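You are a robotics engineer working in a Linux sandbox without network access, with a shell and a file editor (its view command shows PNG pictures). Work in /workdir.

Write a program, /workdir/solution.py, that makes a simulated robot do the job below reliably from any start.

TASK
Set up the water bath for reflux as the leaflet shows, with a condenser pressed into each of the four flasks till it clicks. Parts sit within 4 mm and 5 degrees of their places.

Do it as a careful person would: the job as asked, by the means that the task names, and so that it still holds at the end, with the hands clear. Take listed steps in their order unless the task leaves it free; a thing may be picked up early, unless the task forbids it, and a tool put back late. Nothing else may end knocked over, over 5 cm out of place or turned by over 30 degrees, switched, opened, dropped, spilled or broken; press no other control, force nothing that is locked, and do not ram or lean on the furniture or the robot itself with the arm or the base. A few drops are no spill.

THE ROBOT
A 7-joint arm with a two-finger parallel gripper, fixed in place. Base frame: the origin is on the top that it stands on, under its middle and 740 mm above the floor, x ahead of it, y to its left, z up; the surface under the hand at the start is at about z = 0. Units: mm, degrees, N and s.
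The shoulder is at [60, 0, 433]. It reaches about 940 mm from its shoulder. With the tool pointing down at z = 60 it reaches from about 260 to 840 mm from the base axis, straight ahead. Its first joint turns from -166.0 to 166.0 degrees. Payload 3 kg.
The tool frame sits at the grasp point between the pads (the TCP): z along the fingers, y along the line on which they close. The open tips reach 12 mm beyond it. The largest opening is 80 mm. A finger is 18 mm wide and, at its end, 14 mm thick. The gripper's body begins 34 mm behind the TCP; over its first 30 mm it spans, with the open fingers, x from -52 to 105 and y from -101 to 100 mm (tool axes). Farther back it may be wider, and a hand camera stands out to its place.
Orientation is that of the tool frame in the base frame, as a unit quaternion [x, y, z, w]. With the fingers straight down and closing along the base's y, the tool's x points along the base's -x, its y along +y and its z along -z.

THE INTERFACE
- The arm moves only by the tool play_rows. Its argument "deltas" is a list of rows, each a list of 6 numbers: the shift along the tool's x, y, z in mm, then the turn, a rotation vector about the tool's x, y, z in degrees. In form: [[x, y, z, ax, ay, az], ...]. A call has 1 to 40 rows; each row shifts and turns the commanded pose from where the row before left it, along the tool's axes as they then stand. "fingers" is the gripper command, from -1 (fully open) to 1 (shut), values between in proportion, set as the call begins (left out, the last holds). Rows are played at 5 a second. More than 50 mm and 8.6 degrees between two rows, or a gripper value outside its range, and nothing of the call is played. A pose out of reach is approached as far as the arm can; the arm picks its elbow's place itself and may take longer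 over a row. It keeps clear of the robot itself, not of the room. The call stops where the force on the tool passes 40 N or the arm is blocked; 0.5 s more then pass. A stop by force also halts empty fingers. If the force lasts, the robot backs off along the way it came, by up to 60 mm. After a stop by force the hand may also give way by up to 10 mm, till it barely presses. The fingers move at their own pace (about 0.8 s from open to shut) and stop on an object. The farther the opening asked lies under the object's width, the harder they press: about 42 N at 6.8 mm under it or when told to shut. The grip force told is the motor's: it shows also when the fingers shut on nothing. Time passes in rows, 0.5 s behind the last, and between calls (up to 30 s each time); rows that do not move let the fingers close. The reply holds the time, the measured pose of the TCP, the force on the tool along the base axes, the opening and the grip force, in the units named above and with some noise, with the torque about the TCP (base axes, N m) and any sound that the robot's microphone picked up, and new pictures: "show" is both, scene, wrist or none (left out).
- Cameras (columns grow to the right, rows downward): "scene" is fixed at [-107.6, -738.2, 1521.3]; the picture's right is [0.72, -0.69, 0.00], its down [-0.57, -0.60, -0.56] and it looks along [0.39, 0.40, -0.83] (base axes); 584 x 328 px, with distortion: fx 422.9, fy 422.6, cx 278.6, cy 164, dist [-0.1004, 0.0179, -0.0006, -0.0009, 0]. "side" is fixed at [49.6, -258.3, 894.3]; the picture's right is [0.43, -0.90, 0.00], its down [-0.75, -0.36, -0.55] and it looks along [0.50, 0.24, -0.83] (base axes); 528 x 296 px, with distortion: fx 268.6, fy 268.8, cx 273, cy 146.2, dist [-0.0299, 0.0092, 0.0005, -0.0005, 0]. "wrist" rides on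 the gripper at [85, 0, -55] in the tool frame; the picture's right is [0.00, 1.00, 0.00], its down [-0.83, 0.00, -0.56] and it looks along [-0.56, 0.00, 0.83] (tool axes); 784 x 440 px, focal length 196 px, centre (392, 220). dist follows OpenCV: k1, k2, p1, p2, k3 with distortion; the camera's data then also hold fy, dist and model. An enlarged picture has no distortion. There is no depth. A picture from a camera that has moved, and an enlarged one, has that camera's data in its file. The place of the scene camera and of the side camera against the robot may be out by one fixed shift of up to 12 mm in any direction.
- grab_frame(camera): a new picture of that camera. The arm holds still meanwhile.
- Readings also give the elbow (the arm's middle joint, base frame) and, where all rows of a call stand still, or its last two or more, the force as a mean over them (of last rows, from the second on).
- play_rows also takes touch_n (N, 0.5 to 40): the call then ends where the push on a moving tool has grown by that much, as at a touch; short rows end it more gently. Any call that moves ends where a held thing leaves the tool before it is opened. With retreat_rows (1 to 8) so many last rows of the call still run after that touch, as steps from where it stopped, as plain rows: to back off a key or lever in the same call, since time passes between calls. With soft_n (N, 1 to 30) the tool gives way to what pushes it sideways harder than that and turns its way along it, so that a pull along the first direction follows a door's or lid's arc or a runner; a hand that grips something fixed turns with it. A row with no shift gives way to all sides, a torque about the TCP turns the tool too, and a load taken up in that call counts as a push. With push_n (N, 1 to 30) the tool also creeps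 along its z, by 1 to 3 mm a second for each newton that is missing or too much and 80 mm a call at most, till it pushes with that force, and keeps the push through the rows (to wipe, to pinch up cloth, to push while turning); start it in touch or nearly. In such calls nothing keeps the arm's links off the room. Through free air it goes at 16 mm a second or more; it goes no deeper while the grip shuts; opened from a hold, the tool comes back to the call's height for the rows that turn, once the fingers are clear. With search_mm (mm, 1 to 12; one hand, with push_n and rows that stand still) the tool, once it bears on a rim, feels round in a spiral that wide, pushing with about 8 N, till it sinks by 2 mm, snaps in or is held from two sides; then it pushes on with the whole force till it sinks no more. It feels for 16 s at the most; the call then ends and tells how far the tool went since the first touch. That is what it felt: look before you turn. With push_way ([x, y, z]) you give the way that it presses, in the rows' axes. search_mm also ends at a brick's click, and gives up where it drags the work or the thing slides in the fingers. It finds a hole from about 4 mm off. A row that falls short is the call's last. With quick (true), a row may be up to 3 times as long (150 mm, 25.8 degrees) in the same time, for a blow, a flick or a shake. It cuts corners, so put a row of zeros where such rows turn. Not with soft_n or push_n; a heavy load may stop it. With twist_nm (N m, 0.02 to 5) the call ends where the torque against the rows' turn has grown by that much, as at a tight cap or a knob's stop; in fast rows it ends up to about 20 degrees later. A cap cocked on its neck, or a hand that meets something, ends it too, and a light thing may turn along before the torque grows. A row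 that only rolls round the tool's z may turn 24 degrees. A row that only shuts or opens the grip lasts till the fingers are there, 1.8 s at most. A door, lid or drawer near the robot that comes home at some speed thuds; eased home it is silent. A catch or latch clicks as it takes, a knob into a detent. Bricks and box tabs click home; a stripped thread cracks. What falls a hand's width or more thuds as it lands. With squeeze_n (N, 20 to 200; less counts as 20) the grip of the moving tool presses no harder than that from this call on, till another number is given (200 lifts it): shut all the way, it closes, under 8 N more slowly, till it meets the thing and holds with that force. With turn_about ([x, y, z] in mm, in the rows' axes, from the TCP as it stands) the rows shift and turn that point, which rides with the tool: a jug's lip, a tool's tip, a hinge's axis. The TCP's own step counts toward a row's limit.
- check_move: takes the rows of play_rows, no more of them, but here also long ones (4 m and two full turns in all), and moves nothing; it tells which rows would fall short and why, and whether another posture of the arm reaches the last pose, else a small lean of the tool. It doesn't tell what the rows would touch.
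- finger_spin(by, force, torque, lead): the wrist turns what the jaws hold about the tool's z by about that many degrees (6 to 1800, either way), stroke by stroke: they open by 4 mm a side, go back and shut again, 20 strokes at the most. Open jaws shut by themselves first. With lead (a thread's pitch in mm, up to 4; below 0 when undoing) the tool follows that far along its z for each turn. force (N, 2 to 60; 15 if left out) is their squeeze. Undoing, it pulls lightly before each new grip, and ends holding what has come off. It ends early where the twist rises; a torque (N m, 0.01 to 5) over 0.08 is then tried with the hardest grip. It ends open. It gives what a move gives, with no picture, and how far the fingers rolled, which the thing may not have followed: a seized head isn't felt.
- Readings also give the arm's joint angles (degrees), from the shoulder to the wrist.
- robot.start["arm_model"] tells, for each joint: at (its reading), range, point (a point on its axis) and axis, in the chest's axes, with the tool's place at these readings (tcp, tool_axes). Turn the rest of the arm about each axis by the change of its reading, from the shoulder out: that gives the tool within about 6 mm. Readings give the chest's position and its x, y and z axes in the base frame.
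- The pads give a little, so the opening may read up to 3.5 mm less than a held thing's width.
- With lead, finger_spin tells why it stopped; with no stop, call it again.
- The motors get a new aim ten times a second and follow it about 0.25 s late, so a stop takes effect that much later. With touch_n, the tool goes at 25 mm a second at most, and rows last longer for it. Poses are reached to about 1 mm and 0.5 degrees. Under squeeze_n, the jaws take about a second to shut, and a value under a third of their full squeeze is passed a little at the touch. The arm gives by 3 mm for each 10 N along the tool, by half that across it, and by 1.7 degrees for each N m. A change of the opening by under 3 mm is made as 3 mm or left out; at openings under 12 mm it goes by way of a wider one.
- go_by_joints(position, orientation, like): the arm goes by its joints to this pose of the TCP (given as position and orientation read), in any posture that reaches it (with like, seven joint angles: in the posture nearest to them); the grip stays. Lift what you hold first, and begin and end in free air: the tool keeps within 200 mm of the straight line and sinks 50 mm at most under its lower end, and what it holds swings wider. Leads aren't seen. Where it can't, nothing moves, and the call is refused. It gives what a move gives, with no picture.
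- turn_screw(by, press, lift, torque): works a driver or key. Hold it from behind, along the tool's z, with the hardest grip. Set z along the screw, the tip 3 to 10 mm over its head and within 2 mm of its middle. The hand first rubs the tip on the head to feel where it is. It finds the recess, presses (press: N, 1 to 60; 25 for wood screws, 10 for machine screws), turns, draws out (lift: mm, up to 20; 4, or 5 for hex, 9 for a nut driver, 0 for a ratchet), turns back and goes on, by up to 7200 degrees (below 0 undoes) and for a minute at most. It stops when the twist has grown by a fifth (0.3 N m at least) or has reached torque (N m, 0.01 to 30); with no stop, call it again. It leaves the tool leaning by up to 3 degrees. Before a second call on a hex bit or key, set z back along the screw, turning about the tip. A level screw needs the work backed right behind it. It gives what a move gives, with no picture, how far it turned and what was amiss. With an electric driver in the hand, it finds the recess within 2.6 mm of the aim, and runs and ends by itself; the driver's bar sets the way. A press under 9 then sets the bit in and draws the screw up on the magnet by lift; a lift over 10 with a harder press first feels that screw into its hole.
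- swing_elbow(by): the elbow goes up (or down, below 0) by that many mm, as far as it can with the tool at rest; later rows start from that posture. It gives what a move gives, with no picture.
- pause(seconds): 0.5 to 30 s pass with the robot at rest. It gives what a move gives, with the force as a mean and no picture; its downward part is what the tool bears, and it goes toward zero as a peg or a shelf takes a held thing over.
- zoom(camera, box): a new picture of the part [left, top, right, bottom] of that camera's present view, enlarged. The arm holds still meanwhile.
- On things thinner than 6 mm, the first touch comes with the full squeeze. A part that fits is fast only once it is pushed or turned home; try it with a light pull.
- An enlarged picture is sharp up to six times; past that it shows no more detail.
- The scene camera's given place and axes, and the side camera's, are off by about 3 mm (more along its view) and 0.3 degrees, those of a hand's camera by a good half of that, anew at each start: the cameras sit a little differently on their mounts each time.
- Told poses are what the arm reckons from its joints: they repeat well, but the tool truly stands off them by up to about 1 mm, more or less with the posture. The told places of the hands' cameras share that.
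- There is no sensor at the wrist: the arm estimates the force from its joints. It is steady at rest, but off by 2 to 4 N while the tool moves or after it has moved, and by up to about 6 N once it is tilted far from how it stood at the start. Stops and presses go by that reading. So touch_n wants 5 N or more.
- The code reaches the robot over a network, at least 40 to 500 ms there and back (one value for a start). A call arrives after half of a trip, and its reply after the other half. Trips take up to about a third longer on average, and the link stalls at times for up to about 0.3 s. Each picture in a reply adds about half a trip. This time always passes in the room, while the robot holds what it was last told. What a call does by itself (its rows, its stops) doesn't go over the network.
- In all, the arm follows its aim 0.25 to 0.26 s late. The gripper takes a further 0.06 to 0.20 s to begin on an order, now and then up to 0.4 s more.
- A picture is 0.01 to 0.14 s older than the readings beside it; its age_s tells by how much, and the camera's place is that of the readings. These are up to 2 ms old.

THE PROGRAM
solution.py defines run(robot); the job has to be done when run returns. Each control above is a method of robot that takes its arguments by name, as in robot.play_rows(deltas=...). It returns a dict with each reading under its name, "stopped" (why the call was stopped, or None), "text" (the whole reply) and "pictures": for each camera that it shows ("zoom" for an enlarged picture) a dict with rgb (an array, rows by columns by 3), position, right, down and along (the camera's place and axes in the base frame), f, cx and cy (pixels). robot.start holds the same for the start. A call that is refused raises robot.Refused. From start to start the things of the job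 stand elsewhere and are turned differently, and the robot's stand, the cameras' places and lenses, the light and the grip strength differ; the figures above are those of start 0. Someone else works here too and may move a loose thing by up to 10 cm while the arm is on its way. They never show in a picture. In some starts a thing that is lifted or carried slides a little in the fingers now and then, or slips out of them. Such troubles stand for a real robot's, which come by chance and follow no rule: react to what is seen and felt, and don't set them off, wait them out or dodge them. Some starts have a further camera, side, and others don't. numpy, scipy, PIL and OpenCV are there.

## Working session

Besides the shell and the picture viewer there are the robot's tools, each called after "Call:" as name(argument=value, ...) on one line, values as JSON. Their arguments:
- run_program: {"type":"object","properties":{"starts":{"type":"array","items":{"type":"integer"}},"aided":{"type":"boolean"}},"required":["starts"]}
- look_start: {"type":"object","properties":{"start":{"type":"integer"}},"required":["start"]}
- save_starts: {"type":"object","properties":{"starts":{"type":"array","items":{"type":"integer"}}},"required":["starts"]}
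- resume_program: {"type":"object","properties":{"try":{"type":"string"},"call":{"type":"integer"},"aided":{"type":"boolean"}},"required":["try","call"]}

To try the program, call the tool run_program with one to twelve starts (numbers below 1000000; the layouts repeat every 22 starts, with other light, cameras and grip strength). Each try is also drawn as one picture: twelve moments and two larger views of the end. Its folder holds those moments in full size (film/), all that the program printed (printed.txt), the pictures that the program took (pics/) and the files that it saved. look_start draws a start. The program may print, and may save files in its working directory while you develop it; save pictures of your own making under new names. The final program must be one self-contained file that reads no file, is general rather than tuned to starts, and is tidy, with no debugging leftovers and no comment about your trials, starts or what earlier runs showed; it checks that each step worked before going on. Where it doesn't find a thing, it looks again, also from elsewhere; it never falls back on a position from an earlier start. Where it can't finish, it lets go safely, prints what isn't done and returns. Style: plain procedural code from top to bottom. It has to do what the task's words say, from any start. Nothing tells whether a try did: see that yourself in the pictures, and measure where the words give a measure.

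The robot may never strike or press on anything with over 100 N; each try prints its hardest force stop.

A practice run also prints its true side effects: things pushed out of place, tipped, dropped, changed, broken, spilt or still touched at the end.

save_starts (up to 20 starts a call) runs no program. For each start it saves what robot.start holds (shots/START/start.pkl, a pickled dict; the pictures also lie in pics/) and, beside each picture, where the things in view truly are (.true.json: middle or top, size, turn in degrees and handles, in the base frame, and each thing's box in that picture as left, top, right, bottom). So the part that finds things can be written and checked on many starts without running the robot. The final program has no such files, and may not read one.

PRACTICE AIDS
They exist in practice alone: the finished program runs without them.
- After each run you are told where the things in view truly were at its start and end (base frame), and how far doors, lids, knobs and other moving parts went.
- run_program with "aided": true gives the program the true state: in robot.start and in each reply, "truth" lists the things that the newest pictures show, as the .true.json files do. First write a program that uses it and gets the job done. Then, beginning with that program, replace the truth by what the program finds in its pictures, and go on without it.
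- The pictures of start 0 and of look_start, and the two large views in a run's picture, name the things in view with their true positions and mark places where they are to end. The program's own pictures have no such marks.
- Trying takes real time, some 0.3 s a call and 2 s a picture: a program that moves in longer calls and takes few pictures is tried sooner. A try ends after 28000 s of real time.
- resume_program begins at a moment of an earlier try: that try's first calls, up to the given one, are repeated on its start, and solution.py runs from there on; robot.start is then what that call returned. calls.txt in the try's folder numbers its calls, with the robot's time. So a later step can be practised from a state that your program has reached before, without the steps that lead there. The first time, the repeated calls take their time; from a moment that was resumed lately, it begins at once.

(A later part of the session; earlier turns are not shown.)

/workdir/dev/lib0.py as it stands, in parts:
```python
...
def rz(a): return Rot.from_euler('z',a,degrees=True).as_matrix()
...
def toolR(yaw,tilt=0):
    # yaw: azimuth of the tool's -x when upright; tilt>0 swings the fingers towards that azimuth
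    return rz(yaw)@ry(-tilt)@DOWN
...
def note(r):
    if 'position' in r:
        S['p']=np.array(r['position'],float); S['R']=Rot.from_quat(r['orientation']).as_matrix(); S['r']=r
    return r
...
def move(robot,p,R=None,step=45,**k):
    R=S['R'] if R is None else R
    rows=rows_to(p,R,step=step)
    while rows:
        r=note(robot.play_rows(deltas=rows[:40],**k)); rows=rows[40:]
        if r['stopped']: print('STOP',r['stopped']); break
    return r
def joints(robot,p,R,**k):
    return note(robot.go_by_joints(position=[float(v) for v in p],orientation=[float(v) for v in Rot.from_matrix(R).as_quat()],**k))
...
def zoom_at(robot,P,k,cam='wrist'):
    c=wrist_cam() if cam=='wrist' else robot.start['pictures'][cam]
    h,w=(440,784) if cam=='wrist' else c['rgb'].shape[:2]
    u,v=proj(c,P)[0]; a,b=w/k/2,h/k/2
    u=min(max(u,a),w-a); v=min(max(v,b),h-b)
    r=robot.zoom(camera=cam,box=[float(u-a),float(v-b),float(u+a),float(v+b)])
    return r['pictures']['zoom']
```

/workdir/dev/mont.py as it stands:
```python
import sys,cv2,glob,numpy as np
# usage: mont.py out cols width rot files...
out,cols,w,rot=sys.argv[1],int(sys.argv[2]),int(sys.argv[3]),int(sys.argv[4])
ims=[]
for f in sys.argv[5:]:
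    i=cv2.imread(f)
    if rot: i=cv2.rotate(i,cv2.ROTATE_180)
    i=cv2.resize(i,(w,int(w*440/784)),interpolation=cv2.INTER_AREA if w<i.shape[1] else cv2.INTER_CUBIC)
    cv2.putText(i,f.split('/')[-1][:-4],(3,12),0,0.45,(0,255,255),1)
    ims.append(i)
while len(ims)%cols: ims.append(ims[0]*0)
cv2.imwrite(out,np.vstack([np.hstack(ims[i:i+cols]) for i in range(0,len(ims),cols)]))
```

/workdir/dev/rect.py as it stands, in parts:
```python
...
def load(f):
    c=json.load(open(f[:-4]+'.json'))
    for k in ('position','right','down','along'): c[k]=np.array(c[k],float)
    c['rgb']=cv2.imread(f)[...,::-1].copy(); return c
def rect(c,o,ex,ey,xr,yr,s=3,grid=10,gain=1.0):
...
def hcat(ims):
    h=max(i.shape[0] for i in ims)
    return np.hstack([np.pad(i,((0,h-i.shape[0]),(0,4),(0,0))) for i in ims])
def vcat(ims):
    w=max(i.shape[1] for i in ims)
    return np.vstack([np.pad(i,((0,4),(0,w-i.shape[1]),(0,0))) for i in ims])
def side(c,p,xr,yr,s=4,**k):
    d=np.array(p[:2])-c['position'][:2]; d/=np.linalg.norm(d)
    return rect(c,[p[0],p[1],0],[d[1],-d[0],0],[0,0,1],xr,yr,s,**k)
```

View /workdir/v/z.png

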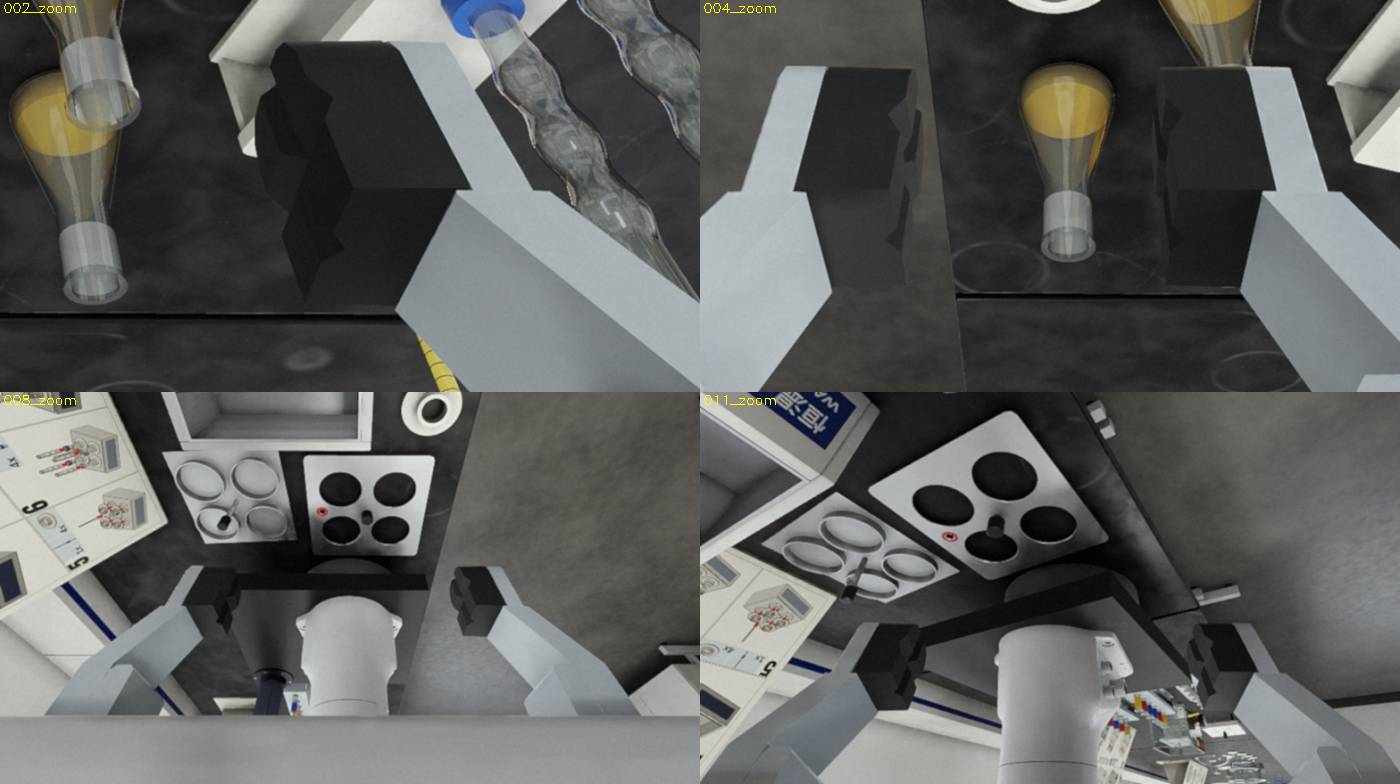

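```bash
cd /workdir; cat > dev/m3.py <<'E'
from rect import *
import pickle
def ray(c,u,v):
    d=c['along']+c['right']*(u-c['cx'])/c['f']+c['down']*(v-c['cy'])/c['f']; return c['position'],d/np.linalg.norm(d)
def tri(*rs):
    A=sum(np.eye(3)-np.outer(d,d) for o,d in rs); b=sum((np.eye(3)-np.outer(d,d))@o for o,d in rs)
    return np.linalg.solve(A,b)
k=784/700
P='runs/006_start27/pics/'
a,b=load(P+'008_zoom.png'),load(P+'011_zoom.png')
print('top corner',tri(ray(a,428*k,(588-392)*k),ray(b,(1108-700)*k,(588-392)*k)))
print('low corner',tri(ray(a,425*k,(574-392)*k),ray(b,(1108-700)*k,(571-392)*k)))
def fk(j):
    q=np.radians([j[0],j[1],j[2],-j[3],j[4],180-j[5],j[6]+45])
    T=np.eye(4); T[:3,3]=[60,0,100]
    for a,d,al,t in zip([0,0,0,82.5,-82.5,0,88],[333,0,316,0,384,0,0],np.radians([0,-90,90,90,-90,90,90]),q):
        ca,sa,c,s=np.cos(al),np.sin(al),np.cos(t),np.sin(t)
        T=T@np.array([[c,-s,0,a],[s*ca,c*ca,-sa,-sa*d],[s*sa,c*sa,ca,ca*d],[0,0,0,1]])
    return T[:3,3]+207*T[:3,2],T[:3,:3]@rz(135)
for s in range(0,22,3):
    d=pickle.load(open(f'shots/{s}/start.pkl','rb'))
    p,R=fk(d['arm_model']['at']); print((p-d['position']).round(1),Rot.from_matrix(R.T@Rot.from_quat(d['orientation']).as_matrix()).as_rotvec(degrees=True).round(2))
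print(fk([-34.1, 98.0, -2.8, 23.1, 5.6, 12.7, -2.5])[0],[783.4, -506.8, 100.0])
ims=[]
for s in (1,4,11,17,20):
    c=pickle.load(open(f'shots/{s}/start.pkl','rb'))['pictures']['scene']
    ims.append(rect(c,[0,0,100],[1,0,0],[0,1,0],(-350,250),(-300,300),0.6,grid=50,gain=2.5))
cv2.imwrite('v/z.png',hcat(ims))
E
python3 dev/m3.py
```

```text
top corner [ 150.46224746 -126.81287715   94.52146729]
low corner [ 150.6201514  -127.90907855   69.95347711]
[-0.1  0.1  0. ] [ 0.05 -0.01 -0.01]
[-0.2  0.2  0. ] [ 0.   -0.02  0.06]
[-0.2  0.1 -0.2] [-0.01 -0.03  0.07]
[0.1 0.2 0.1] [-0.    0.03  0.04]
[ 0.2  0.3 -0. ] [ 0.04 -0.05  0.06]
[0.  0.2 0.1] [-0.02 -0.02  0.02]
[ 0.  -0.1  0.2] [ 0.01  0.01 -0.01]
[0.1 0.2 0.1] [-0.01  0.   -0.01]
[ 783.41389244 -506.75719536  100.12917005] [783.4, -506.8, 100.0]
```

View /workdir/v/z.png

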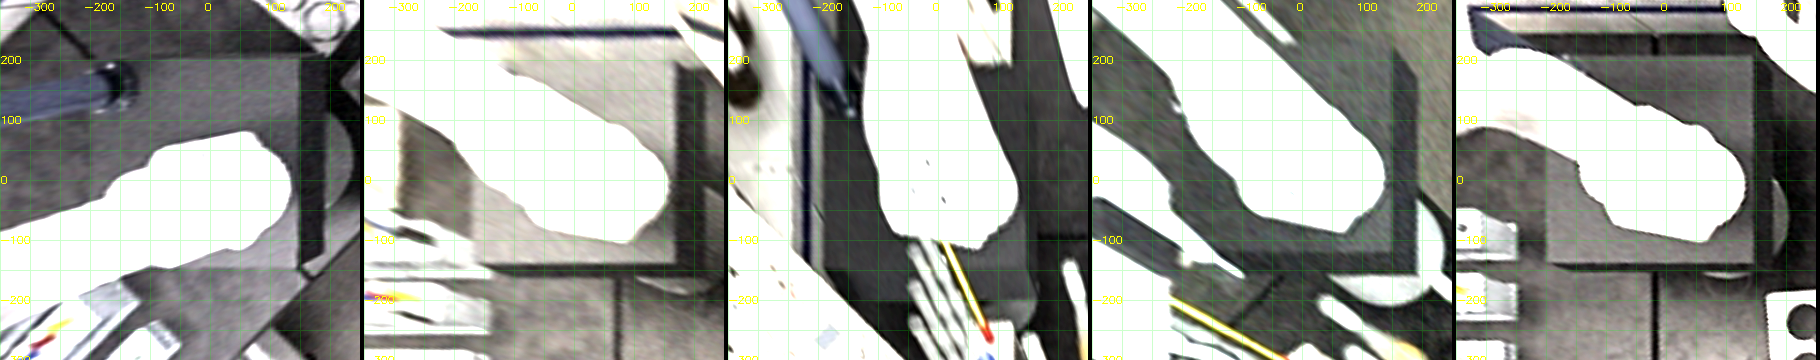

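```bash
cd /workdir; cat > dev/e4.py <<'E'
def run(robot):
    note(robot.start)
    b=np.array([511,83,104.])
    for yaw,t,d,z in ((0,-10,40,330),(90,0,40,330),(180,0,40,330),(-90,0,30,330),(0,-25,0,300),(45,10,0,300)):
        joints(robot,[b[0]+d*np.cos(np.radians(yaw)),b[1]+d*np.sin(np.radians(yaw)),z],toolR(yaw,t),like=[10,0,0,130,0,45,10-yaw])
        note(robot.pause(seconds=0.5))
        zoom_at(robot,b,1.6)
    for p in ([281,-20,9],[297,193,5]):
      for yaw in (180,90):
        joints(robot,[p[0]+40,p[1]-30,280],toolR(yaw,0),like=[10,0,0,130,0,45,10-yaw])
        note(robot.pause(seconds=0.5))
        zoom_at(robot,p,1.8)
    joints(robot,[400,-200,300],toolR(110,20))
    joints(robot,[380,-230,130],toolR(110,45))
    zoom_at(robot,[281,-20,9],2.5)
    zoom_at(robot,[297,193,30],5)
    move(robot,[380,-230,330])
    joints(robot,[800,40,330],toolR(100,0))
    zoom_at(robot,[830,180,70],2.2)
    zoom_at(robot,[787,-2,50],3)
E
cat dev/lib0.py dev/e4.py > solution.py
```

```text
(no output)
```

Call:
run_program(starts=[10])

```text
start 10: the program crashed; ended at 34 s after 19 calls; force stops 0; side effects: none; picture: runs/007_start10/film.png
truly, at the start (base frame, mm): flask rack middle [297.0, 193.0, 36.0], turned 1.0 degrees; bath cover middle [281.0, -20.0, 18.0], turned 1.0 degrees; reflux flask middle [691.0, 8.0, 55.0], turned 167.0 degrees; cover ring middle [463.0, -77.0, 12.0], turned 179.0 degrees; reflux flask middle [787.0, -2.0, 55.0], turned 180.0 degrees; cover ring middle [562.0, -91.0, 12.0], turned 177.0 degrees; reflux flask middle [923.0, 26.0, 55.0], turned 149.0 degrees; cover ring middle [679.0, -96.0, 12.0], turned -174.0 degrees; reflux flask middle [931.0, -91.0, 55.0], turned -177.0 degrees; cover ring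 middle [804.0, -111.0, 12.0], turned 169.0 degrees; bath thermometer middle [930.0, 214.0, 101.0], turned -163.0 degrees; air condenser middle [735.0, 153.0, 124.0], turned -163.0 degrees; air condenser middle [782.0, 168.0, 124.0], turned -163.0 degrees; air condenser middle [830.0, 182.0, 124.0], turned -163.0 degrees; air condenser middle [878.0, 197.0, 124.0], turned -163.0 degrees; leaflet middle [476.0, 411.0, 133.0], turned -1.0 degrees
truly, at the end (base frame, mm): flask rack middle [297.0, 193.0, 36.0], turned 1.0 degrees; bath cover middle [281.0, -20.0, 18.0], turned 1.0 degrees; reflux flask middle [691.0, 8.0, 55.0], turned 167.0 degrees; cover ring middle [463.0, -77.0, 12.0], turned 179.0 degrees; reflux flask middle [787.0, -2.0, 55.0], turned 180.0 degrees; cover ring middle [562.0, -91.0, 12.0], turned 177.0 degrees; reflux flask middle [923.0, 26.0, 55.0], turned 149.0 degrees; cover ring middle [679.0, -96.0, 12.0], turned -174.0 degrees; reflux flask middle [931.0, -91.0, 55.0], turned -177.0 degrees; cover ring middle [804.0, -111.0, 12.0], turned 169.0 degrees; bath thermometer middle [930.0, 214.0, 101.0], turned -163.0 degrees; air condenser middle [735.0, 153.0, 124.0], turned -163.0 degrees; air condenser middle [782.0, 168.0, 124.0], turned -163.0 degrees; air condenser middle [830.0, 182.0, 124.0], turned -163.0 degrees; air condenser middle [878.0, 197.0, 124.0], turned -163.0 degrees; leaflet middle [476.0, 411.0, 133.0], turned -1.0 degrees
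Traceback (most recent call last):
  File "solution.py", line 57, in run
    joints(robot,[p[0]+40,p[1]-30,280],toolR(yaw,0),like=[10,0,0,130,0,45,10-yaw])
    ~~~~~~^^^^^^^^^^^^^^^^^^^^^^^^^^^^^^^^^^^^^^^^^^^^^^^^^^^^^^^^^^^^^^^^^^^^^^^^
  File "solution.py", line 31, in joints
    return note(robot.go_by_joints(position=[float(v) for v in p],orientation=[float(v) for v in Rot.from_matrix(R).as_quat()],**k))
                ~~~~~~~~~~~~~~~~~~^^^^^^^^^^^^^^^^^^^^^^^^^^^^^^^^^^^^^^^^^^^^^^^^^^^^^^^^^^^^^^^^^^^^^^^^^^^^^^^^^^^^^^^^^^^^^^^^^
Refused: it found no way there; nothing moved
```

```bash
cd /workdir; cat > dev/e5.py <<'E'
def run(robot):
    note(robot.start)
    for p,yaw,t in (([400,-20,260],0,-22),([370,-40,240],150,0),([400,190,290],0,-22),([350,130,240],120,0)):
        joints(robot,p,toolR(yaw,t),like=[10,0,0,130,0,45,10-yaw])
        note(robot.pause(seconds=0.5))
        zoom_at(robot,[281,-20,9] if p[1]<50 else [297,193,5],1.6)
    joints(robot,[400,-200,300],toolR(110,20))
    joints(robot,[380,-230,130],toolR(110,45))
    zoom_at(robot,[281,-20,9],2.5)
    zoom_at(robot,[297,193,30],5)
    move(robot,[380,-230,330])
    joints(robot,[760,40,330],toolR(100,0))
    zoom_at(robot,[830,180,70],2.2)
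    zoom_at(robot,[787,-2,50],3)
    joints(robot,[511,83,330],toolR(90,0),like=[10,0,0,130,0,45,-80])
    move(robot,[511,10,98],fingers=1)
    r=move(robot,[511,-25,98],touch_n=12); print(r['text'])
    move(robot,[511,20,98]); move(robot,[511,20,330])
    joints(robot,[700,100,330],toolR(17,0),like=[10,0,0,130,0,45,-10])
    move(robot,[660,215,330]); 
    zoom_at(robot,[800,180,60],2.5)
E
cat dev/lib0.py dev/e5.py > solution.py
```

```text
(no output)
```

Call:
run_program(starts=[10])

```text
start 10: the program ran to its end; ended at 54 s after 28 calls; force stops 0; side effects: none; picture: runs/008_start10/film.png
truly, at the start (base frame, mm): flask rack middle [297.0, 193.0, 36.0], turned 1.0 degrees; bath cover middle [281.0, -20.0, 18.0], turned 1.0 degrees; reflux flask middle [691.0, 8.0, 55.0], turned 167.0 degrees; cover ring middle [463.0, -77.0, 12.0], turned 179.0 degrees; reflux flask middle [787.0, -2.0, 55.0], turned 180.0 degrees; cover ring middle [562.0, -91.0, 12.0], turned 177.0 degrees; reflux flask middle [923.0, 26.0, 55.0], turned 149.0 degrees; cover ring middle [679.0, -96.0, 12.0], turned -174.0 degrees; reflux flask middle [931.0, -91.0, 55.0], turned -177.0 degrees; cover ring middle [804.0, -111.0, 12.0], turned 169.0 degrees; bath thermometer middle [930.0, 214.0, 101.0], turned -163.0 degrees; air condenser middle [735.0, 153.0, 124.0], turned -163.0 degrees; air condenser middle [782.0, 168.0, 124.0], turned -163.0 degrees; air condenser middle [830.0, 182.0, 124.0], turned -163.0 degrees; air condenser middle [878.0, 197.0, 124.0], turned -163.0 degrees; leaflet middle [476.0, 411.0, 133.0], turned -1.0 degrees
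truly, at the end (base frame, mm): flask rack middle [297.0, 193.0, 36.0], turned 1.0 degrees; bath cover middle [281.0, -20.0, 18.0], turned 1.0 degrees; reflux flask middle [691.0, 8.0, 55.0], turned 167.0 degrees; cover ring middle [463.0, -77.0, 12.0], turned 179.0 degrees; reflux flask middle [787.0, -2.0, 55.0], turned 180.0 degrees; cover ring middle [562.0, -91.0, 12.0], turned 177.0 degrees; reflux flask middle [923.0, 26.0, 55.0], turned 149.0 degrees; cover ring middle [679.0, -96.0, 12.0], turned -174.0 degrees; reflux flask middle [931.0, -91.0, 55.0], turned -177.0 degrees; cover ring middle [804.0, -111.0, 12.0], turned 169.0 degrees; bath thermometer middle [930.0, 214.0, 101.0], turned -163.0 degrees; air condenser middle [735.0, 153.0, 124.0], turned -163.0 degrees; air condenser middle [782.0, 168.0, 124.0], turned -163.0 degrees; air condenser middle [830.0, 182.0, 124.0], turned -163.0 degrees; air condenser middle [878.0, 197.0, 124.0], turned -163.0 degrees; condenser holder middle [835.0, 184.0, 31.0], turned 17.0 degrees
STOP stopped in row 1: the force on the tool changed by as much as was asked; the commanded pose now lies on the row's line, as far along as the tool got
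time: 45.0
position: [511.0, -0.2, 97.1]
orientation: [-0.707, 0.708, -0.001, -0.002]
contact_force: [0.1, 1.6, -1.6]
moment: [0.06, 0.11, 0.06]
finger_gap: 0.0
gripper_force: 22.4
joint angles: [1.8, 28.5, -1.2, 142.7, 2.6, 8.9, -91.7]
elbow: [282.9, 5.0, 670.9]
joints allow a turn about the tool's z of: [260.0, -170.0]
chest position: [0.0, -0.0, 432.8]
chest axes: [[1.0, 0.0, 0.0], [0.0, 1.0, 0.0], [0.0, 0.0, 1.0]]
stopped in row 1: the force on the tool changed by as much as was asked; the commanded pose now lies on the row's line, as far along as the tool got
```

```bash
cd /workdir; P=runs/008_start10/pics; ls $P/*zoom.png | tr '\n' ' '; ls runs/007_start10/pics/*zoom.png | tr '\n' ' '; F=($P/*zoom.png); G=(runs/007_start10/pics/*zoom.png); python3 dev/mont.py v/z.png 2 740 0 ${F[4]} ${F[5]} ${F[6]} ${F[7]} ${G[0]} ${G[1]}
```

```text
runs/008_start10/pics/003_zoom.png runs/008_start10/pics/007_zoom.png runs/008_start10/pics/011_zoom.png runs/008_start10/pics/015_zoom.png runs/008_start10/pics/019_zoom.png runs/008_start10/pics/020_zoom.png runs/008_start10/pics/024_zoom.png runs/008_start10/pics/025_zoom.png runs/008_start10/pics/036_zoom.png runs/007_start10/pics/003_zoom.png runs/007_start10/pics/007_zoom.png runs/007_start10/pics/011_zoom.png runs/007_start10/pics/015_zoom.png runs/007_start10/pics/019_zoom.png runs/007_start10/pics/023_zoom.png 
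```

View /workdir/v/z.png

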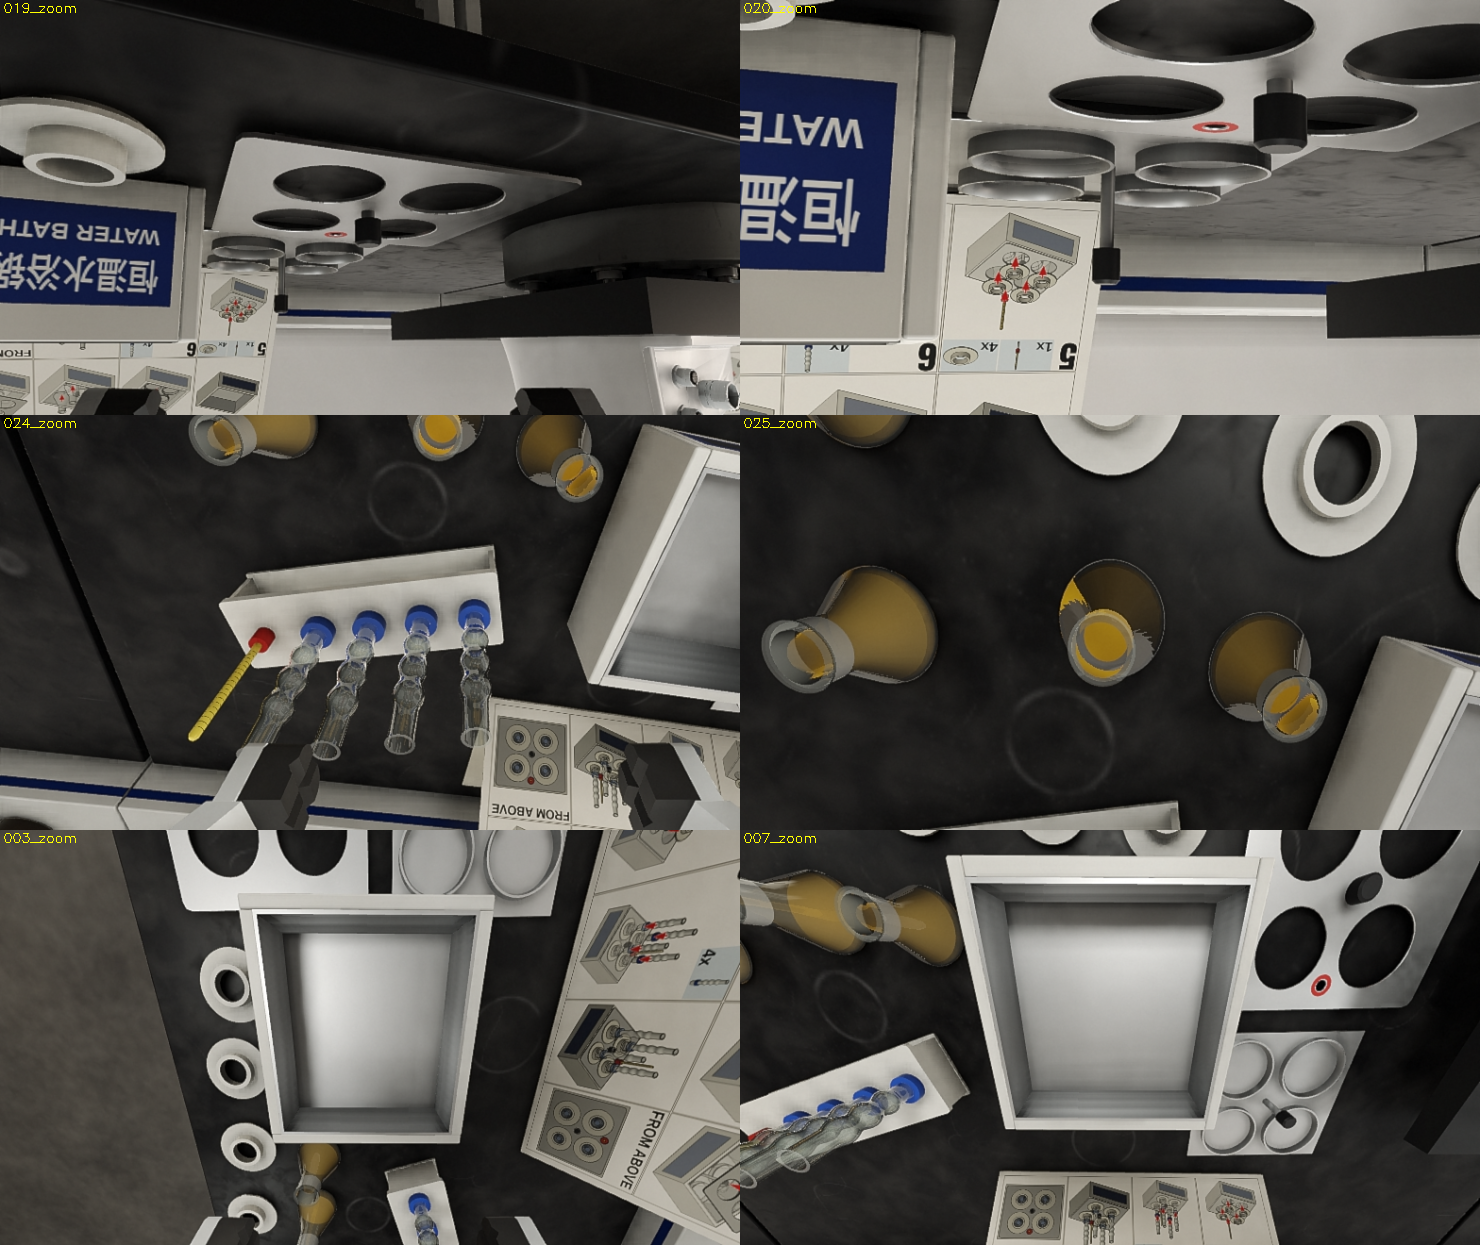

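```bash
cd /workdir; cat > dev/m4.py <<'E'
from rect import *
P='runs/008_start10/pics/'
def top(f,p,yaw,z,w,h,s,**k):
    R=rz(yaw); return rect(load(f),[p[0],p[1],z],R[:,0],R[:,1],w,h,s,**k)
a=top(P+'024_zoom.png',[835,184],17,62,(-145,145),(-50,50),2.6)
b=side(load(P+'019_zoom.png'),[281,-20],(-25,25),(-5,45),5)
c=side(load(P+'020_zoom.png'),[297,193],(-90,30),(-10,80),3.5)
Q='runs/007_start10/pics/'
d=[top(Q+f,[511,83],0,104,(70,125),(65,120),5,grid=5) for f in ('003_zoom.png','007_zoom.png','011_zoom.png','015_zoom.png')]
e=top(P+'019_zoom.png',[281,-20],1,6,(-120,120),(-125,-70),2.6,gain=3)
cv2.imwrite('v/z.png',vcat([hcat([a,b,c]),hcat(d),e]))
E
python3 dev/m4.py
```

```text
(no output)
```

View /workdir/v/z.png

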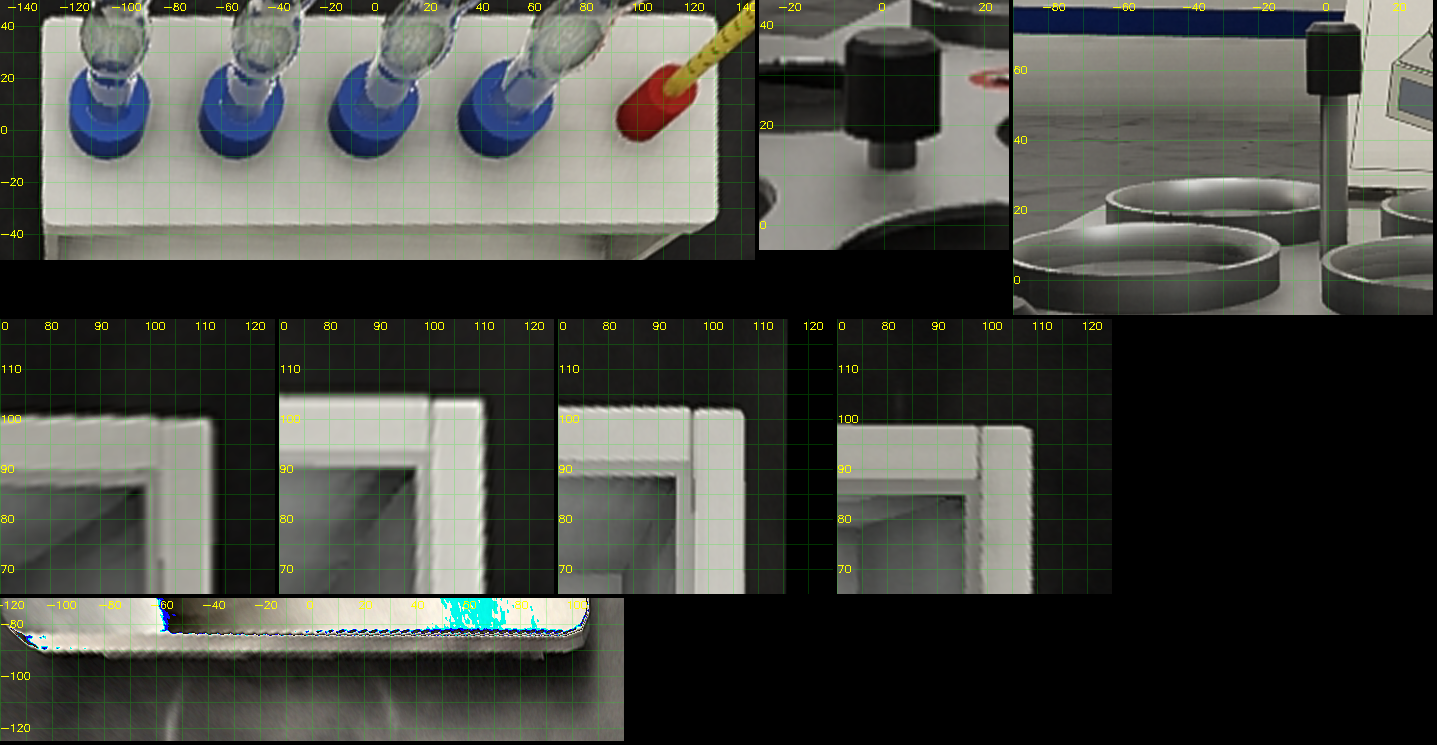

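```bash
cd /workdir; cat > dev/p1_base.py <<'E'
"""Sets up the water bath for reflux in the leaflet's order: rack, four flasks, cover,
thermometer and four rings, four condensers.

Units are mm, degrees and N. Frames are 4 x 4 matrices. The frame of a part lies under its
middle. A pose of the hand is (x, y, z, yaw, tilt), and its jaws always close level.
"""
import cv2
import numpy as np
from scipy.spatial.transform import Rotation

# ---------------------------------------------------------------- the parts

RIM = 104.0                                  # height of the bath's rim
FLOOR = 26.0                                 # height of the bath's floor
BATH_OUT = (111.0, 103.0)                    # half sizes of the rim
BATH_IN = (98.0, 90.0)
SEATS = [(44.0, 44.0), (-44.0, 44.0), (44.0, -44.0), (-44.0, -44.0)]
PORT = (0.0, 76.0)                           # the thermometer's hole in the cover

# Solids: (x, y, half length or radius, half width or None for a cylinder, foot, top).
SOLIDS = {
    "bath": [(104.5, 0, 6.5, 103, 0, RIM), (-104.5, 0, 6.5, 103, 0, RIM),
             (0, 96.5, 111, 6.5, 0, RIM), (0, -96.5, 111, 6.5, 0, RIM)],
    "rack": [(0, 0, 96, 88, 0, 12), (0, 0, 8, None, 12, 72)],
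    "cover": [(0, 0, 107, 99, 0, 9), (0, 0, 10, None, 9, 36)],
    "flask": [(0, 0, 32, None, 0, 28), (0, 0, 27, None, 28, 50), (0, 0, 21, None, 50, 70),
              (0, 0, 15.5, None, 70, 110)],
    "ring": [(0, 0, 39, None, 0, 8), (0, 0, 22, None, 8, 23)],
    "holder": [(0, 0, 130, 40, 0, 62)],
    "condenser": [(0, 0, 11, None, 0, 26), (0, 0, 15, None, 26, 38), (0, 0, 12, None, 38, 142),
                  (0, 0, 10, None, 142, 176)],
    "thermometer": [(0, 0, 9, None, 52, 72), (0, 0, 4.5, None, 0, 181)],
}

# ---------------------------------------------------------------- frames

UPRIGHT = np.diag([-1.0, 1.0, -1.0])


def turn(axis, degrees):
    """The rotation matrices about x (0), y (1) or z (2) for one angle or an array of them."""
    a = np.radians(np.asarray(degrees, float))
    i, j = (axis + 1) % 3, (axis + 2) % 3
    out = np.zeros(a.shape + (3, 3))
    out[..., axis, axis] = 1
    out[..., i, i] = out[..., j, j] = np.cos(a)
    out[..., j, i] = np.sin(a)
    out[..., i, j] = -np.sin(a)
    return out


def frame(position, rotation=np.eye(3)):
    position = np.asarray(position, float)
    out = np.zeros(position.shape[:-1] + (4, 4))
    out[..., :3, :3] = rotation
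    out[..., :3, 3] = position
    out[..., 3, 3] = 1
    return out


def level_frame(x, y, z, yaw=0.0):
    return frame([x, y, z], turn(2, yaw))


def nudge(six):
    """A small shift (mm) and turn (degrees) as a frame."""
    return frame(six[:3], Rotation.from_rotvec(six[3:], degrees=True).as_matrix())


def carry_points(frames, points):
    return np.asarray(points, float) @ np.swapaxes(frames[..., :3, :3], -1, -2) + frames[..., None, :3, 3]


def yaw_of(f):
    return np.degrees(np.arctan2(f[1, 0], f[0, 0]))


def lean_of(f):
    return np.degrees(np.arccos(min(1.0, abs(f[2, 2]))))


def wrap(degrees, period=360.0):
    return (degrees + period / 2) % period - period / 2


def heading(degrees):
    a = np.radians(degrees)
    return np.stack([np.cos(a), np.sin(a), 0 * a], -1)


def tool_frame(pose):
    """With no tilt the fingers point down and the camera looks towards `yaw`; a tilt above
    zero swings the fingers that way too."""
    pose = np.asarray(pose, float)
    return frame(pose[..., :3], turn(2, pose[..., 3]) @ turn(1, -pose[..., 4]) @ UPRIGHT)


E
cat > dev/p2_vision.py <<'E'
# ---------------------------------------------------------------- pictures

GREY, WARM, RED = 0, 1, 2                    # brightness, amber against blue, red against green
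CAMERA_IN_TOOL = frame([85, 0, -55], np.array([[0, 1, 0], [-0.8269, 0, -0.5624], [-0.5624, 0, 0.8269]]).T)


def white_of(rgb):
    """The colour that white has in a camera, from a wide picture of the room."""
    pixels = rgb[::3, ::3].reshape(-1, 3).astype(float)
    pixels = pixels[(pixels.min(1) > 25) & (pixels.max(1) < 250)]
    grey = pixels.mean(1, keepdims=True)
    return np.median(pixels / grey, 0) * np.percentile(grey, 95)


def develop(raw, white, mount=np.eye(4)):
    """A picture with its colours split into channels and its camera as a frame."""
    r, g, b = (raw["rgb"] / white).astype(np.float32).transpose(2, 0, 1)
    axes = Rotation.from_matrix(np.array([raw["right"], raw["down"], raw["along"]]).T).as_matrix()
    told = frame(raw["position"], axes)
    return {"layers": cv2.merge([(r + g + b) / 3, (r + g) / 2 - b, r - g]), "told": told, "camera": told @ mount,
            "f": raw["f"], "fy": raw.get("fy", raw["f"]), "centre": np.array([raw["cx"], raw["cy"]]) - 0.5,
            "dist": raw.get("dist"), "hidden": np.zeros(r.shape, np.uint8)}


def project(picture, points):
    """The pixels of points given in the base frame, and their depths."""
    local = (points - picture["camera"][:3, 3]) @ picture["camera"][:3, :3]
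    depth = np.maximum(local[:, 2], 1e-3)
    u, v = local[:, 0] / depth, local[:, 1] / depth
    if picture["dist"] is not None:
        k1, k2, p1, p2, k3 = picture["dist"]
        r2 = np.minimum(u * u + v * v, 3.0)
        gain = 1 + r2 * (k1 + r2 * (k2 + r2 * k3))
        u, v = u * gain + 2 * p1 * u * v + p2 * (r2 + 2 * u * u), v * gain + p1 * (r2 + 2 * v * v) + 2 * p2 * u * v
    return np.c_[picture["f"] * u, picture["fy"] * v] + picture["centre"], depth


def in_view(picture, pixels, border=3):
    h, w = picture["hidden"].shape
    inside = (pixels >= border).all(1) & (pixels[:, 0] < w - border) & (pixels[:, 1] < h - border)
    whole = np.where(inside[:, None], pixels, 0).astype(int)
    return inside & (picture["hidden"][whole[:, 1], whole[:, 0]] == 0)


def sample(picture, pixels):
    """The three channels at a two-dimensional array of pixels."""
    pixels = np.clip(pixels, -10, 4000).astype(np.float32)
    return cv2.remap(picture["layers"], pixels[..., 0], pixels[..., 1], cv2.INTER_LINEAR,
                     borderMode=cv2.BORDER_REPLICATE)


def box_corners(x0, x1, y0, y1, z0, z1):
    return np.array([(x, y, z) for x in (x0, x1) for y in (y0, y1) for z in (z0, z1)], float)


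def hide_hand(picture, gap):
    """Marks what the hand's own body and fingers cover in a picture of the wrist camera."""
    tool = picture["camera"] @ np.linalg.inv(CAMERA_IN_TOOL)
    blocks = [box_corners(-22, 22, -110, 110, -60, -33)]
    for side in (-1, 1):
        a = gap / 2 - 1.5
        blocks.append(box_corners(-10, 10, side * a, side * (a + 18), -9, 14))
        blocks.append(np.r_[box_corners(-11, 11, side * (a + 5), side * (a + 20), -9, -8),
                            box_corners(-12, 12, side * a, side * (a + 30), -40, -24)])
    for corners in blocks:
        pixels = project(picture, carry_points(tool, corners))[0]
        cv2.fillConvexPoly(picture["hidden"], cv2.convexHull(np.clip(pixels, -2e4, 2e4).astype(np.int32)), 1)


# ---------------------------------------------------------------- outlines of the parts
# An outline is a table with one row for each point of an edge: the point (3), the way the edge
# runs (3), the way across it (3), the channel that shows it, and whether that channel falls (1)
# or rises (-1) across it, or may do either (0).

def edge_rows(points, along, across, channel, sense):
    n = len(points)
    return np.c_[points, np.broadcast_to(along, (n, 3)), np.broadcast_to(across, (n, 3)),
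                 np.full(n, channel), np.full(n, sense)]


def circle(eye, x, y, z, radius, channel, sense, part="all", count=40):
    """A level circle: all of it, or the part of it that is near to the eye or far from it."""
    out = heading(np.arange(count) * 360.0 / count)
    points = np.array([x, y, z]) + radius * out
    faces = ((eye - points) * out).sum(1) > 0
    keep = {"all": faces | ~faces, "near": faces, "far": ~faces}[part]
    return edge_rows(points, np.cross([0, 0, 1], out), out, channel, sense)[keep]


def line(start, end, across, channel, sense, count=20):
    start, end = np.array(start, float), np.array(end, float)
    return edge_rows(np.linspace(start, end, count), (end - start) / np.linalg.norm(end - start), across, channel, sense)


def rectangle(half, z, channel, sense, corner=8, count=20):
    x, y = half
    rows = []
    for s in (-1, 1):
        rows.append(line((s * x, corner - y, z), (s * x, y - corner, z), (s, 0, 0), channel, sense, count))
        rows.append(line((corner - x, s * y, z), (x - corner, s * y, z), (0, s, 0), channel, sense, count))
    return np.vstack(rows)


def flanks(eye, low, high, channel, sense, count=10):
    """The two sides of a cone or tube between two (radius, height) pairs, as the eye sees them."""
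    slope = (high[0] - low[0]) / (high[1] - low[1])
    cosine = (low[0] + slope * (eye[2] - low[1])) / max(np.hypot(eye[0], eye[1]), 1e-6)
    rows = [np.zeros((0, 11))]
    if abs(cosine) < 0.9:
        for s in (-1, 1):
            out = heading(np.degrees(np.arctan2(eye[1], eye[0]) + s * np.arccos(cosine)))
            rows.append(line(low[0] * out + [0, 0, low[1]], high[0] * out + [0, 0, high[1]], out, channel, sense, count))
    return np.vstack(rows)


def collar(eye, radius, foot, top, channel, sense):
    """The outline of a short solid cylinder seen from above."""
    return [circle(eye, 0, 0, top, radius, channel, sense, "far"), circle(eye, 0, 0, foot, radius, channel, sense, "near"),
            flanks(eye, (radius, foot), (radius, top), channel, sense, 4)]


def outline(kind, eye):
    """The edges that a part shows to an eye, both in the part's frame."""
    if kind == "bath":
        rows = [rectangle(BATH_OUT, RIM, GREY, 1), rectangle(BATH_IN, RIM, GREY, -1)]
    elif kind == "rack":
        rows = [rectangle((96, 88), 3, GREY, 1)]
        for x, y in SEATS:
            rows += [circle(eye, x, y, 12, 36.5, GREY, 1, "near", 24), circle(eye, x, y, 12, 34, GREY, -1, "far", 24)]
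    elif kind == "cover":
        rows = [rectangle((107, 99), 9, GREY, 1, 12, 12), circle(eye, *PORT, 9, 10, RED, 1, count=16)]
        rows += [circle(eye, x, y, 9, 35, GREY, -1, count=28) for x, y in SEATS]
    elif kind == "holder":
        rows = [rectangle((130, 40), 62, GREY, 1)]
    elif kind == "ring":
        rows = collar(eye, 39, 5, 8, GREY, 1)[:2] + [circle(eye, 0, 0, 23, 17, GREY, -1)]
    elif kind == "flask":
        rows = [circle(eye, 0, 0, 110, 15.5, GREY, 1, "far"), flanks(eye, (14, 86), (14, 105), GREY, 1, 6),
                circle(eye, 0, 0, 10, 31, WARM, 1, "near")]
    elif kind == "condenser":
        rows = collar(eye, 15, 26, 38, WARM, -1)
    elif kind == "thermometer":
        rows = collar(eye, 9, 52, 70, RED, 1) + [flanks(eye, (3.5, 90), (3.5, 175), WARM, 1)]
    return np.vstack(rows)


# ---------------------------------------------------------------- fitting outlines to pictures

def find_edges(picture, kind, place, span):
    """Looks across each point of an outline, `span` mm both ways, for the edge in the picture.
    Returns the points in view, the picture's normals there, the edges' pixels, the size of a
    pixel in mm, the edges' contrasts, and the share of the outline that is in view."""
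    rows = outline(kind, (np.linalg.inv(place) @ picture["camera"])[:3, 3])
    pixels, depth = project(picture, carry_points(place, rows[:, :3]))
    seen = in_view(picture, pixels)
    if not seen.any():
        return np.zeros((0, 3)), np.zeros((0, 2)), np.zeros((0, 2)), np.zeros(0), np.zeros(0), 0.0
    rows, pixels, size = rows[seen], pixels[seen], depth[seen] / picture["f"]
    along = project(picture, carry_points(place, rows[:, :3] + 0.2 * rows[:, 3:6]))[0] - pixels
    across = project(picture, carry_points(place, rows[:, :3] + 0.2 * rows[:, 6:9]))[0] - pixels
    along /= np.linalg.norm(along, axis=1, keepdims=True) + 1e-9
    normal = along[:, ::-1] * [1, -1]
    normal *= np.where((normal * across).sum(1) < 0, -1, 1)[:, None]
    reach = np.maximum(span / size, 2.0)
    step = np.maximum(reach / 10, 0.7)
    offsets = step[:, None] * np.arange(-13, 14)
    track = pixels[:, None] + offsets[..., None] * normal[:, None]
    each = np.arange(len(rows))
    profile = sum(sample(picture, track + s * along[:, None]) for s in (-1.5, 0, 1.5)) / 3
    profile = profile[each, :, rows[:, 9].astype(int)]
    fall = (profile[:, :-4] + profile[:, 1:-3] * 2 - profile[:, 3:-1] * 2 - profile[:, 4:]) / 3
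    fall = np.where(rows[:, 10:] == 0, np.abs(fall), fall * rows[:, 10:])
    offsets = offsets[:, 3:-3]
    peaks = np.where((fall[:, 1:-1] >= fall[:, :-2]) & (fall[:, 1:-1] >= fall[:, 2:]), fall[:, 1:-1], 0)
    best = (np.sqrt(np.maximum(peaks, 0)) * np.exp(-(offsets / reach[:, None]) ** 2)).argmax(1)
    a, b, c = fall[each, best], fall[each, best + 1], fall[each, best + 2]
    shift = offsets[each, best] + step * np.clip(0.5 * (c - a) / np.maximum(2 * b - a - c, 1e-6), -1, 1)
    return rows[:, :3], normal, pixels + shift[:, None] * normal, size, peaks[each, best], seen.mean()


def misses(picture, place, edges):
    """How far the edges found lie from the outline, in mm."""
    points, normal, target, size = edges[:4]
    return ((project(picture, carry_points(place, points))[0] - target) * normal).sum(1) * size


def robust_fit(residuals, start, slack, weights, scale):
    """Moves the numbers `start` so that the residuals vanish. Residuals over `scale` count for
    nothing, and `slack` says how far each number may be expected to lie from zero."""
    x = np.array(start, float)
    free = np.flatnonzero(slack)
    for _ in range(3):
        r = residuals(x)
        slopes = np.array([(residuals(x + 0.05 * np.eye(len(x))[i]) - r) / 0.05 for i in free]).T
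        w = weights * np.maximum(1 - (r / scale) ** 2, 0) ** 2
        stiff = 1 / np.asarray(slack, float)[free] ** 2
        x[free] -= np.linalg.solve(slopes.T @ (slopes * w[:, None]) + np.diag(stiff), slopes.T @ (w * r) + stiff * x[free])
    return x


def edge_weights(edges):
    return np.clip((edges[4] - 0.015) / 0.06, 0, 1)


def fit(picture, kind, guess, slack, span=8.0, pivot=0.0):
    """Fits a part to a picture by shifts and turns about the point at height `pivot` on its axis.
    Returns its frame, the share of the edges in view that agree, and the share in view."""
    about = level_frame(0, 0, pivot)

    def placed(x):
        return guess @ about @ nudge(x) @ np.linalg.inv(about)

    x = np.zeros(6)
    for width in np.geomspace(span, 1.2, 5):
        edges = find_edges(picture, kind, placed(x), width)
        if len(edges[0]) < 8:
            return guess, 0.0, 0.0
        x = robust_fit(lambda v: misses(picture, placed(v), edges), x, slack, edge_weights(edges),
                       np.maximum(1.2 * width, 2 * edges[3]))
    agree = (np.abs(misses(picture, placed(x), edges)) < np.maximum(0.8, 0.9 * edges[3])) * edge_weights(edges)
    return placed(x), agree.mean(), edges[5]


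E
cat > dev/vt.py <<'E'
import json,glob,pickle,sys
exec(open('/workdir/dev/p1_base.py').read()); exec(open('/workdir/dev/p2_vision.py').read())
np.set_printoptions(precision=2,suppress=True,linewidth=180)
def raw(f):
    c=json.load(open(f[:-4]+'.json')); c['rgb']=cv2.imread(f)[...,::-1].copy(); return c
def pic(f,gap=80,mount=np.eye(4)):
    d=f.rsplit('/',1)[0]
    p=develop(raw(f),white_of(raw(d+'/000_wrist.png')['rgb']),mount); hide_hand(p,gap); p['file']=f; return p
def draw(p,kind,place,crop=True,size=360,span=1.2,mask=False):
    im=cv2.imread(p['file']) if 'file' in p else p['bgr'].copy()
    if mask: im[p['hidden']>0]//=2
    e=find_edges(p,kind,place,span); px=project(p,carry_points(place,e[0]))[0]
    if len(px)==0: return np.zeros((size,size,3),np.uint8)
    lo,hi=px.min(0),px.max(0); c=(lo+hi)/2; h=(hi-lo).max()*0.6+6; s=size/(2*h)
    M=np.array([[s,0,size/2-s*c[0]],[0,s,size/2-s*c[1]]])
    im=cv2.warpAffine(im,M,(size,size),flags=cv2.INTER_CUBIC)
    ok=(np.abs(misses(p,place,e))<np.maximum(.8,.9*e[3]))*edge_weights(e)
    for q,o in zip(px,ok):
        u=(M@[q[0],q[1],1]*16).astype(int); cv2.circle(im,(int(u[0]),int(u[1])),20,(0,255,0) if o>.5 else (0,0,255),-1,cv2.LINE_AA,4)
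    return im
def grid(ims,cols):
    ims=list(ims)
    while len(ims)%cols: ims.append(ims[0]*0)
    return np.vstack([np.hstack(ims[i:i+cols]) for i in range(0,len(ims),cols)])
def label(im,t):
    cv2.putText(im,t,(3,13),0,0.45,(0,255,255),1,cv2.LINE_AA); return im
E
cat > dev/m5.py <<'E'
exec(open('/workdir/dev/vt.py').read())
from scipy.optimize import least_squares
ps=[pic(f) for f in sorted(glob.glob('runs/007_start10/pics/*zoom.png'))]
B=level_frame(511,83,0,0)
pl=[fit(p,'bath',B,[20,20,0,0,0,10]) for p in ps]
for q in pl: print(q[0][:3,3],yaw_of(q[0]),q[1:])
E=[find_edges(p,'bath',q[0],2.0) for p,q in zip(ps,pl)]
def res(x,split=False):
    out=[]
    for p,e in zip(ps,E):
        p['camera']=p['told']@nudge(x[:6])
        P=e[0].copy()
        for ax,val,k in ((0,111,10),(1,103,11),(0,98,12),(1,90,13)):
            m=np.abs(np.abs(P[:,ax])-val)<1e-6
            P[m,ax]+=np.sign(P[m,ax])*x[k]
        out.append(misses(p,B@nudge(np.r_[x[6:9],0,0,x[9]]),(P,)+e[1:])*edge_weights(e))
    return out if split else np.concatenate(out)
r=least_squares(res,np.zeros(14),loss='cauchy',f_scale=0.4)
print(r.x); print(np.sqrt(np.diag(np.linalg.inv(r.jac.T@r.jac)))*0.3)
for o in res(r.x,True): print(np.median(np.abs(o)), [round(float(np.median(o[i:i+20])),2) for i in range(0,len(o),20)])
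E
python3 dev/m5.py
```

```text
[511.92  80.1    0.  ] -0.11721534900788841 (np.float64(0.8624148418544791), np.float64(1.0))
[510.12  84.07   0.  ] -0.18567679391135702 (np.float64(0.8735989432549104), np.float64(1.0))
[506.25  81.91   0.  ] -0.14529999945736688 (np.float64(0.6938274265344566), np.float64(1.0))
[508.21  78.2    0.  ] -0.17363282378990577 (np.float64(0.7256875309937943), np.float64(1.0))
[511.09  79.88   0.  ] -0.08821203220871394 (np.float64(0.9353426651915915), np.float64(0.99375))
[512.34  83.15   0.  ] -0.18349588966043767 (np.float64(0.7972027972027972), np.float64(0.89375))
[ 0.45 -1.94 -2.6  -0.05  0.14 -0.1  -1.82 -1.92  1.5  -0.02  0.43  0.78 -0.09 -0.09]
[0.19 0.18 0.12 0.03 0.03 0.02 0.02 0.02 0.21 0.02 0.1  0.09 0.09 0.08]
0.07816021080885982 [0.0, 0.03, -0.09, -0.03, 0.1, 0.0, -0.29, -0.03]
0.05887884030115117 [0.12, -0.15, -0.01, -0.02, -0.04, -0.06, -0.04, 0.03]
0.11381586705537407 [-0.11, -0.01, -0.09, 0.13, -0.12, -0.14, 0.11, 0.08]
0.13100828474524095 [-0.0, 0.2, 0.15, -0.2, -0.03, 0.12, 0.07, 1.77]
0.1237407887652328 [0.0, 0.0, 0.13, -0.02, 0.04, 0.01, -0.07, 0.07]
0.10857673930051231 [-0.03, 0.08, 0.08, 0.1, 0.1, -0.15, -0.14, -0.05]
```

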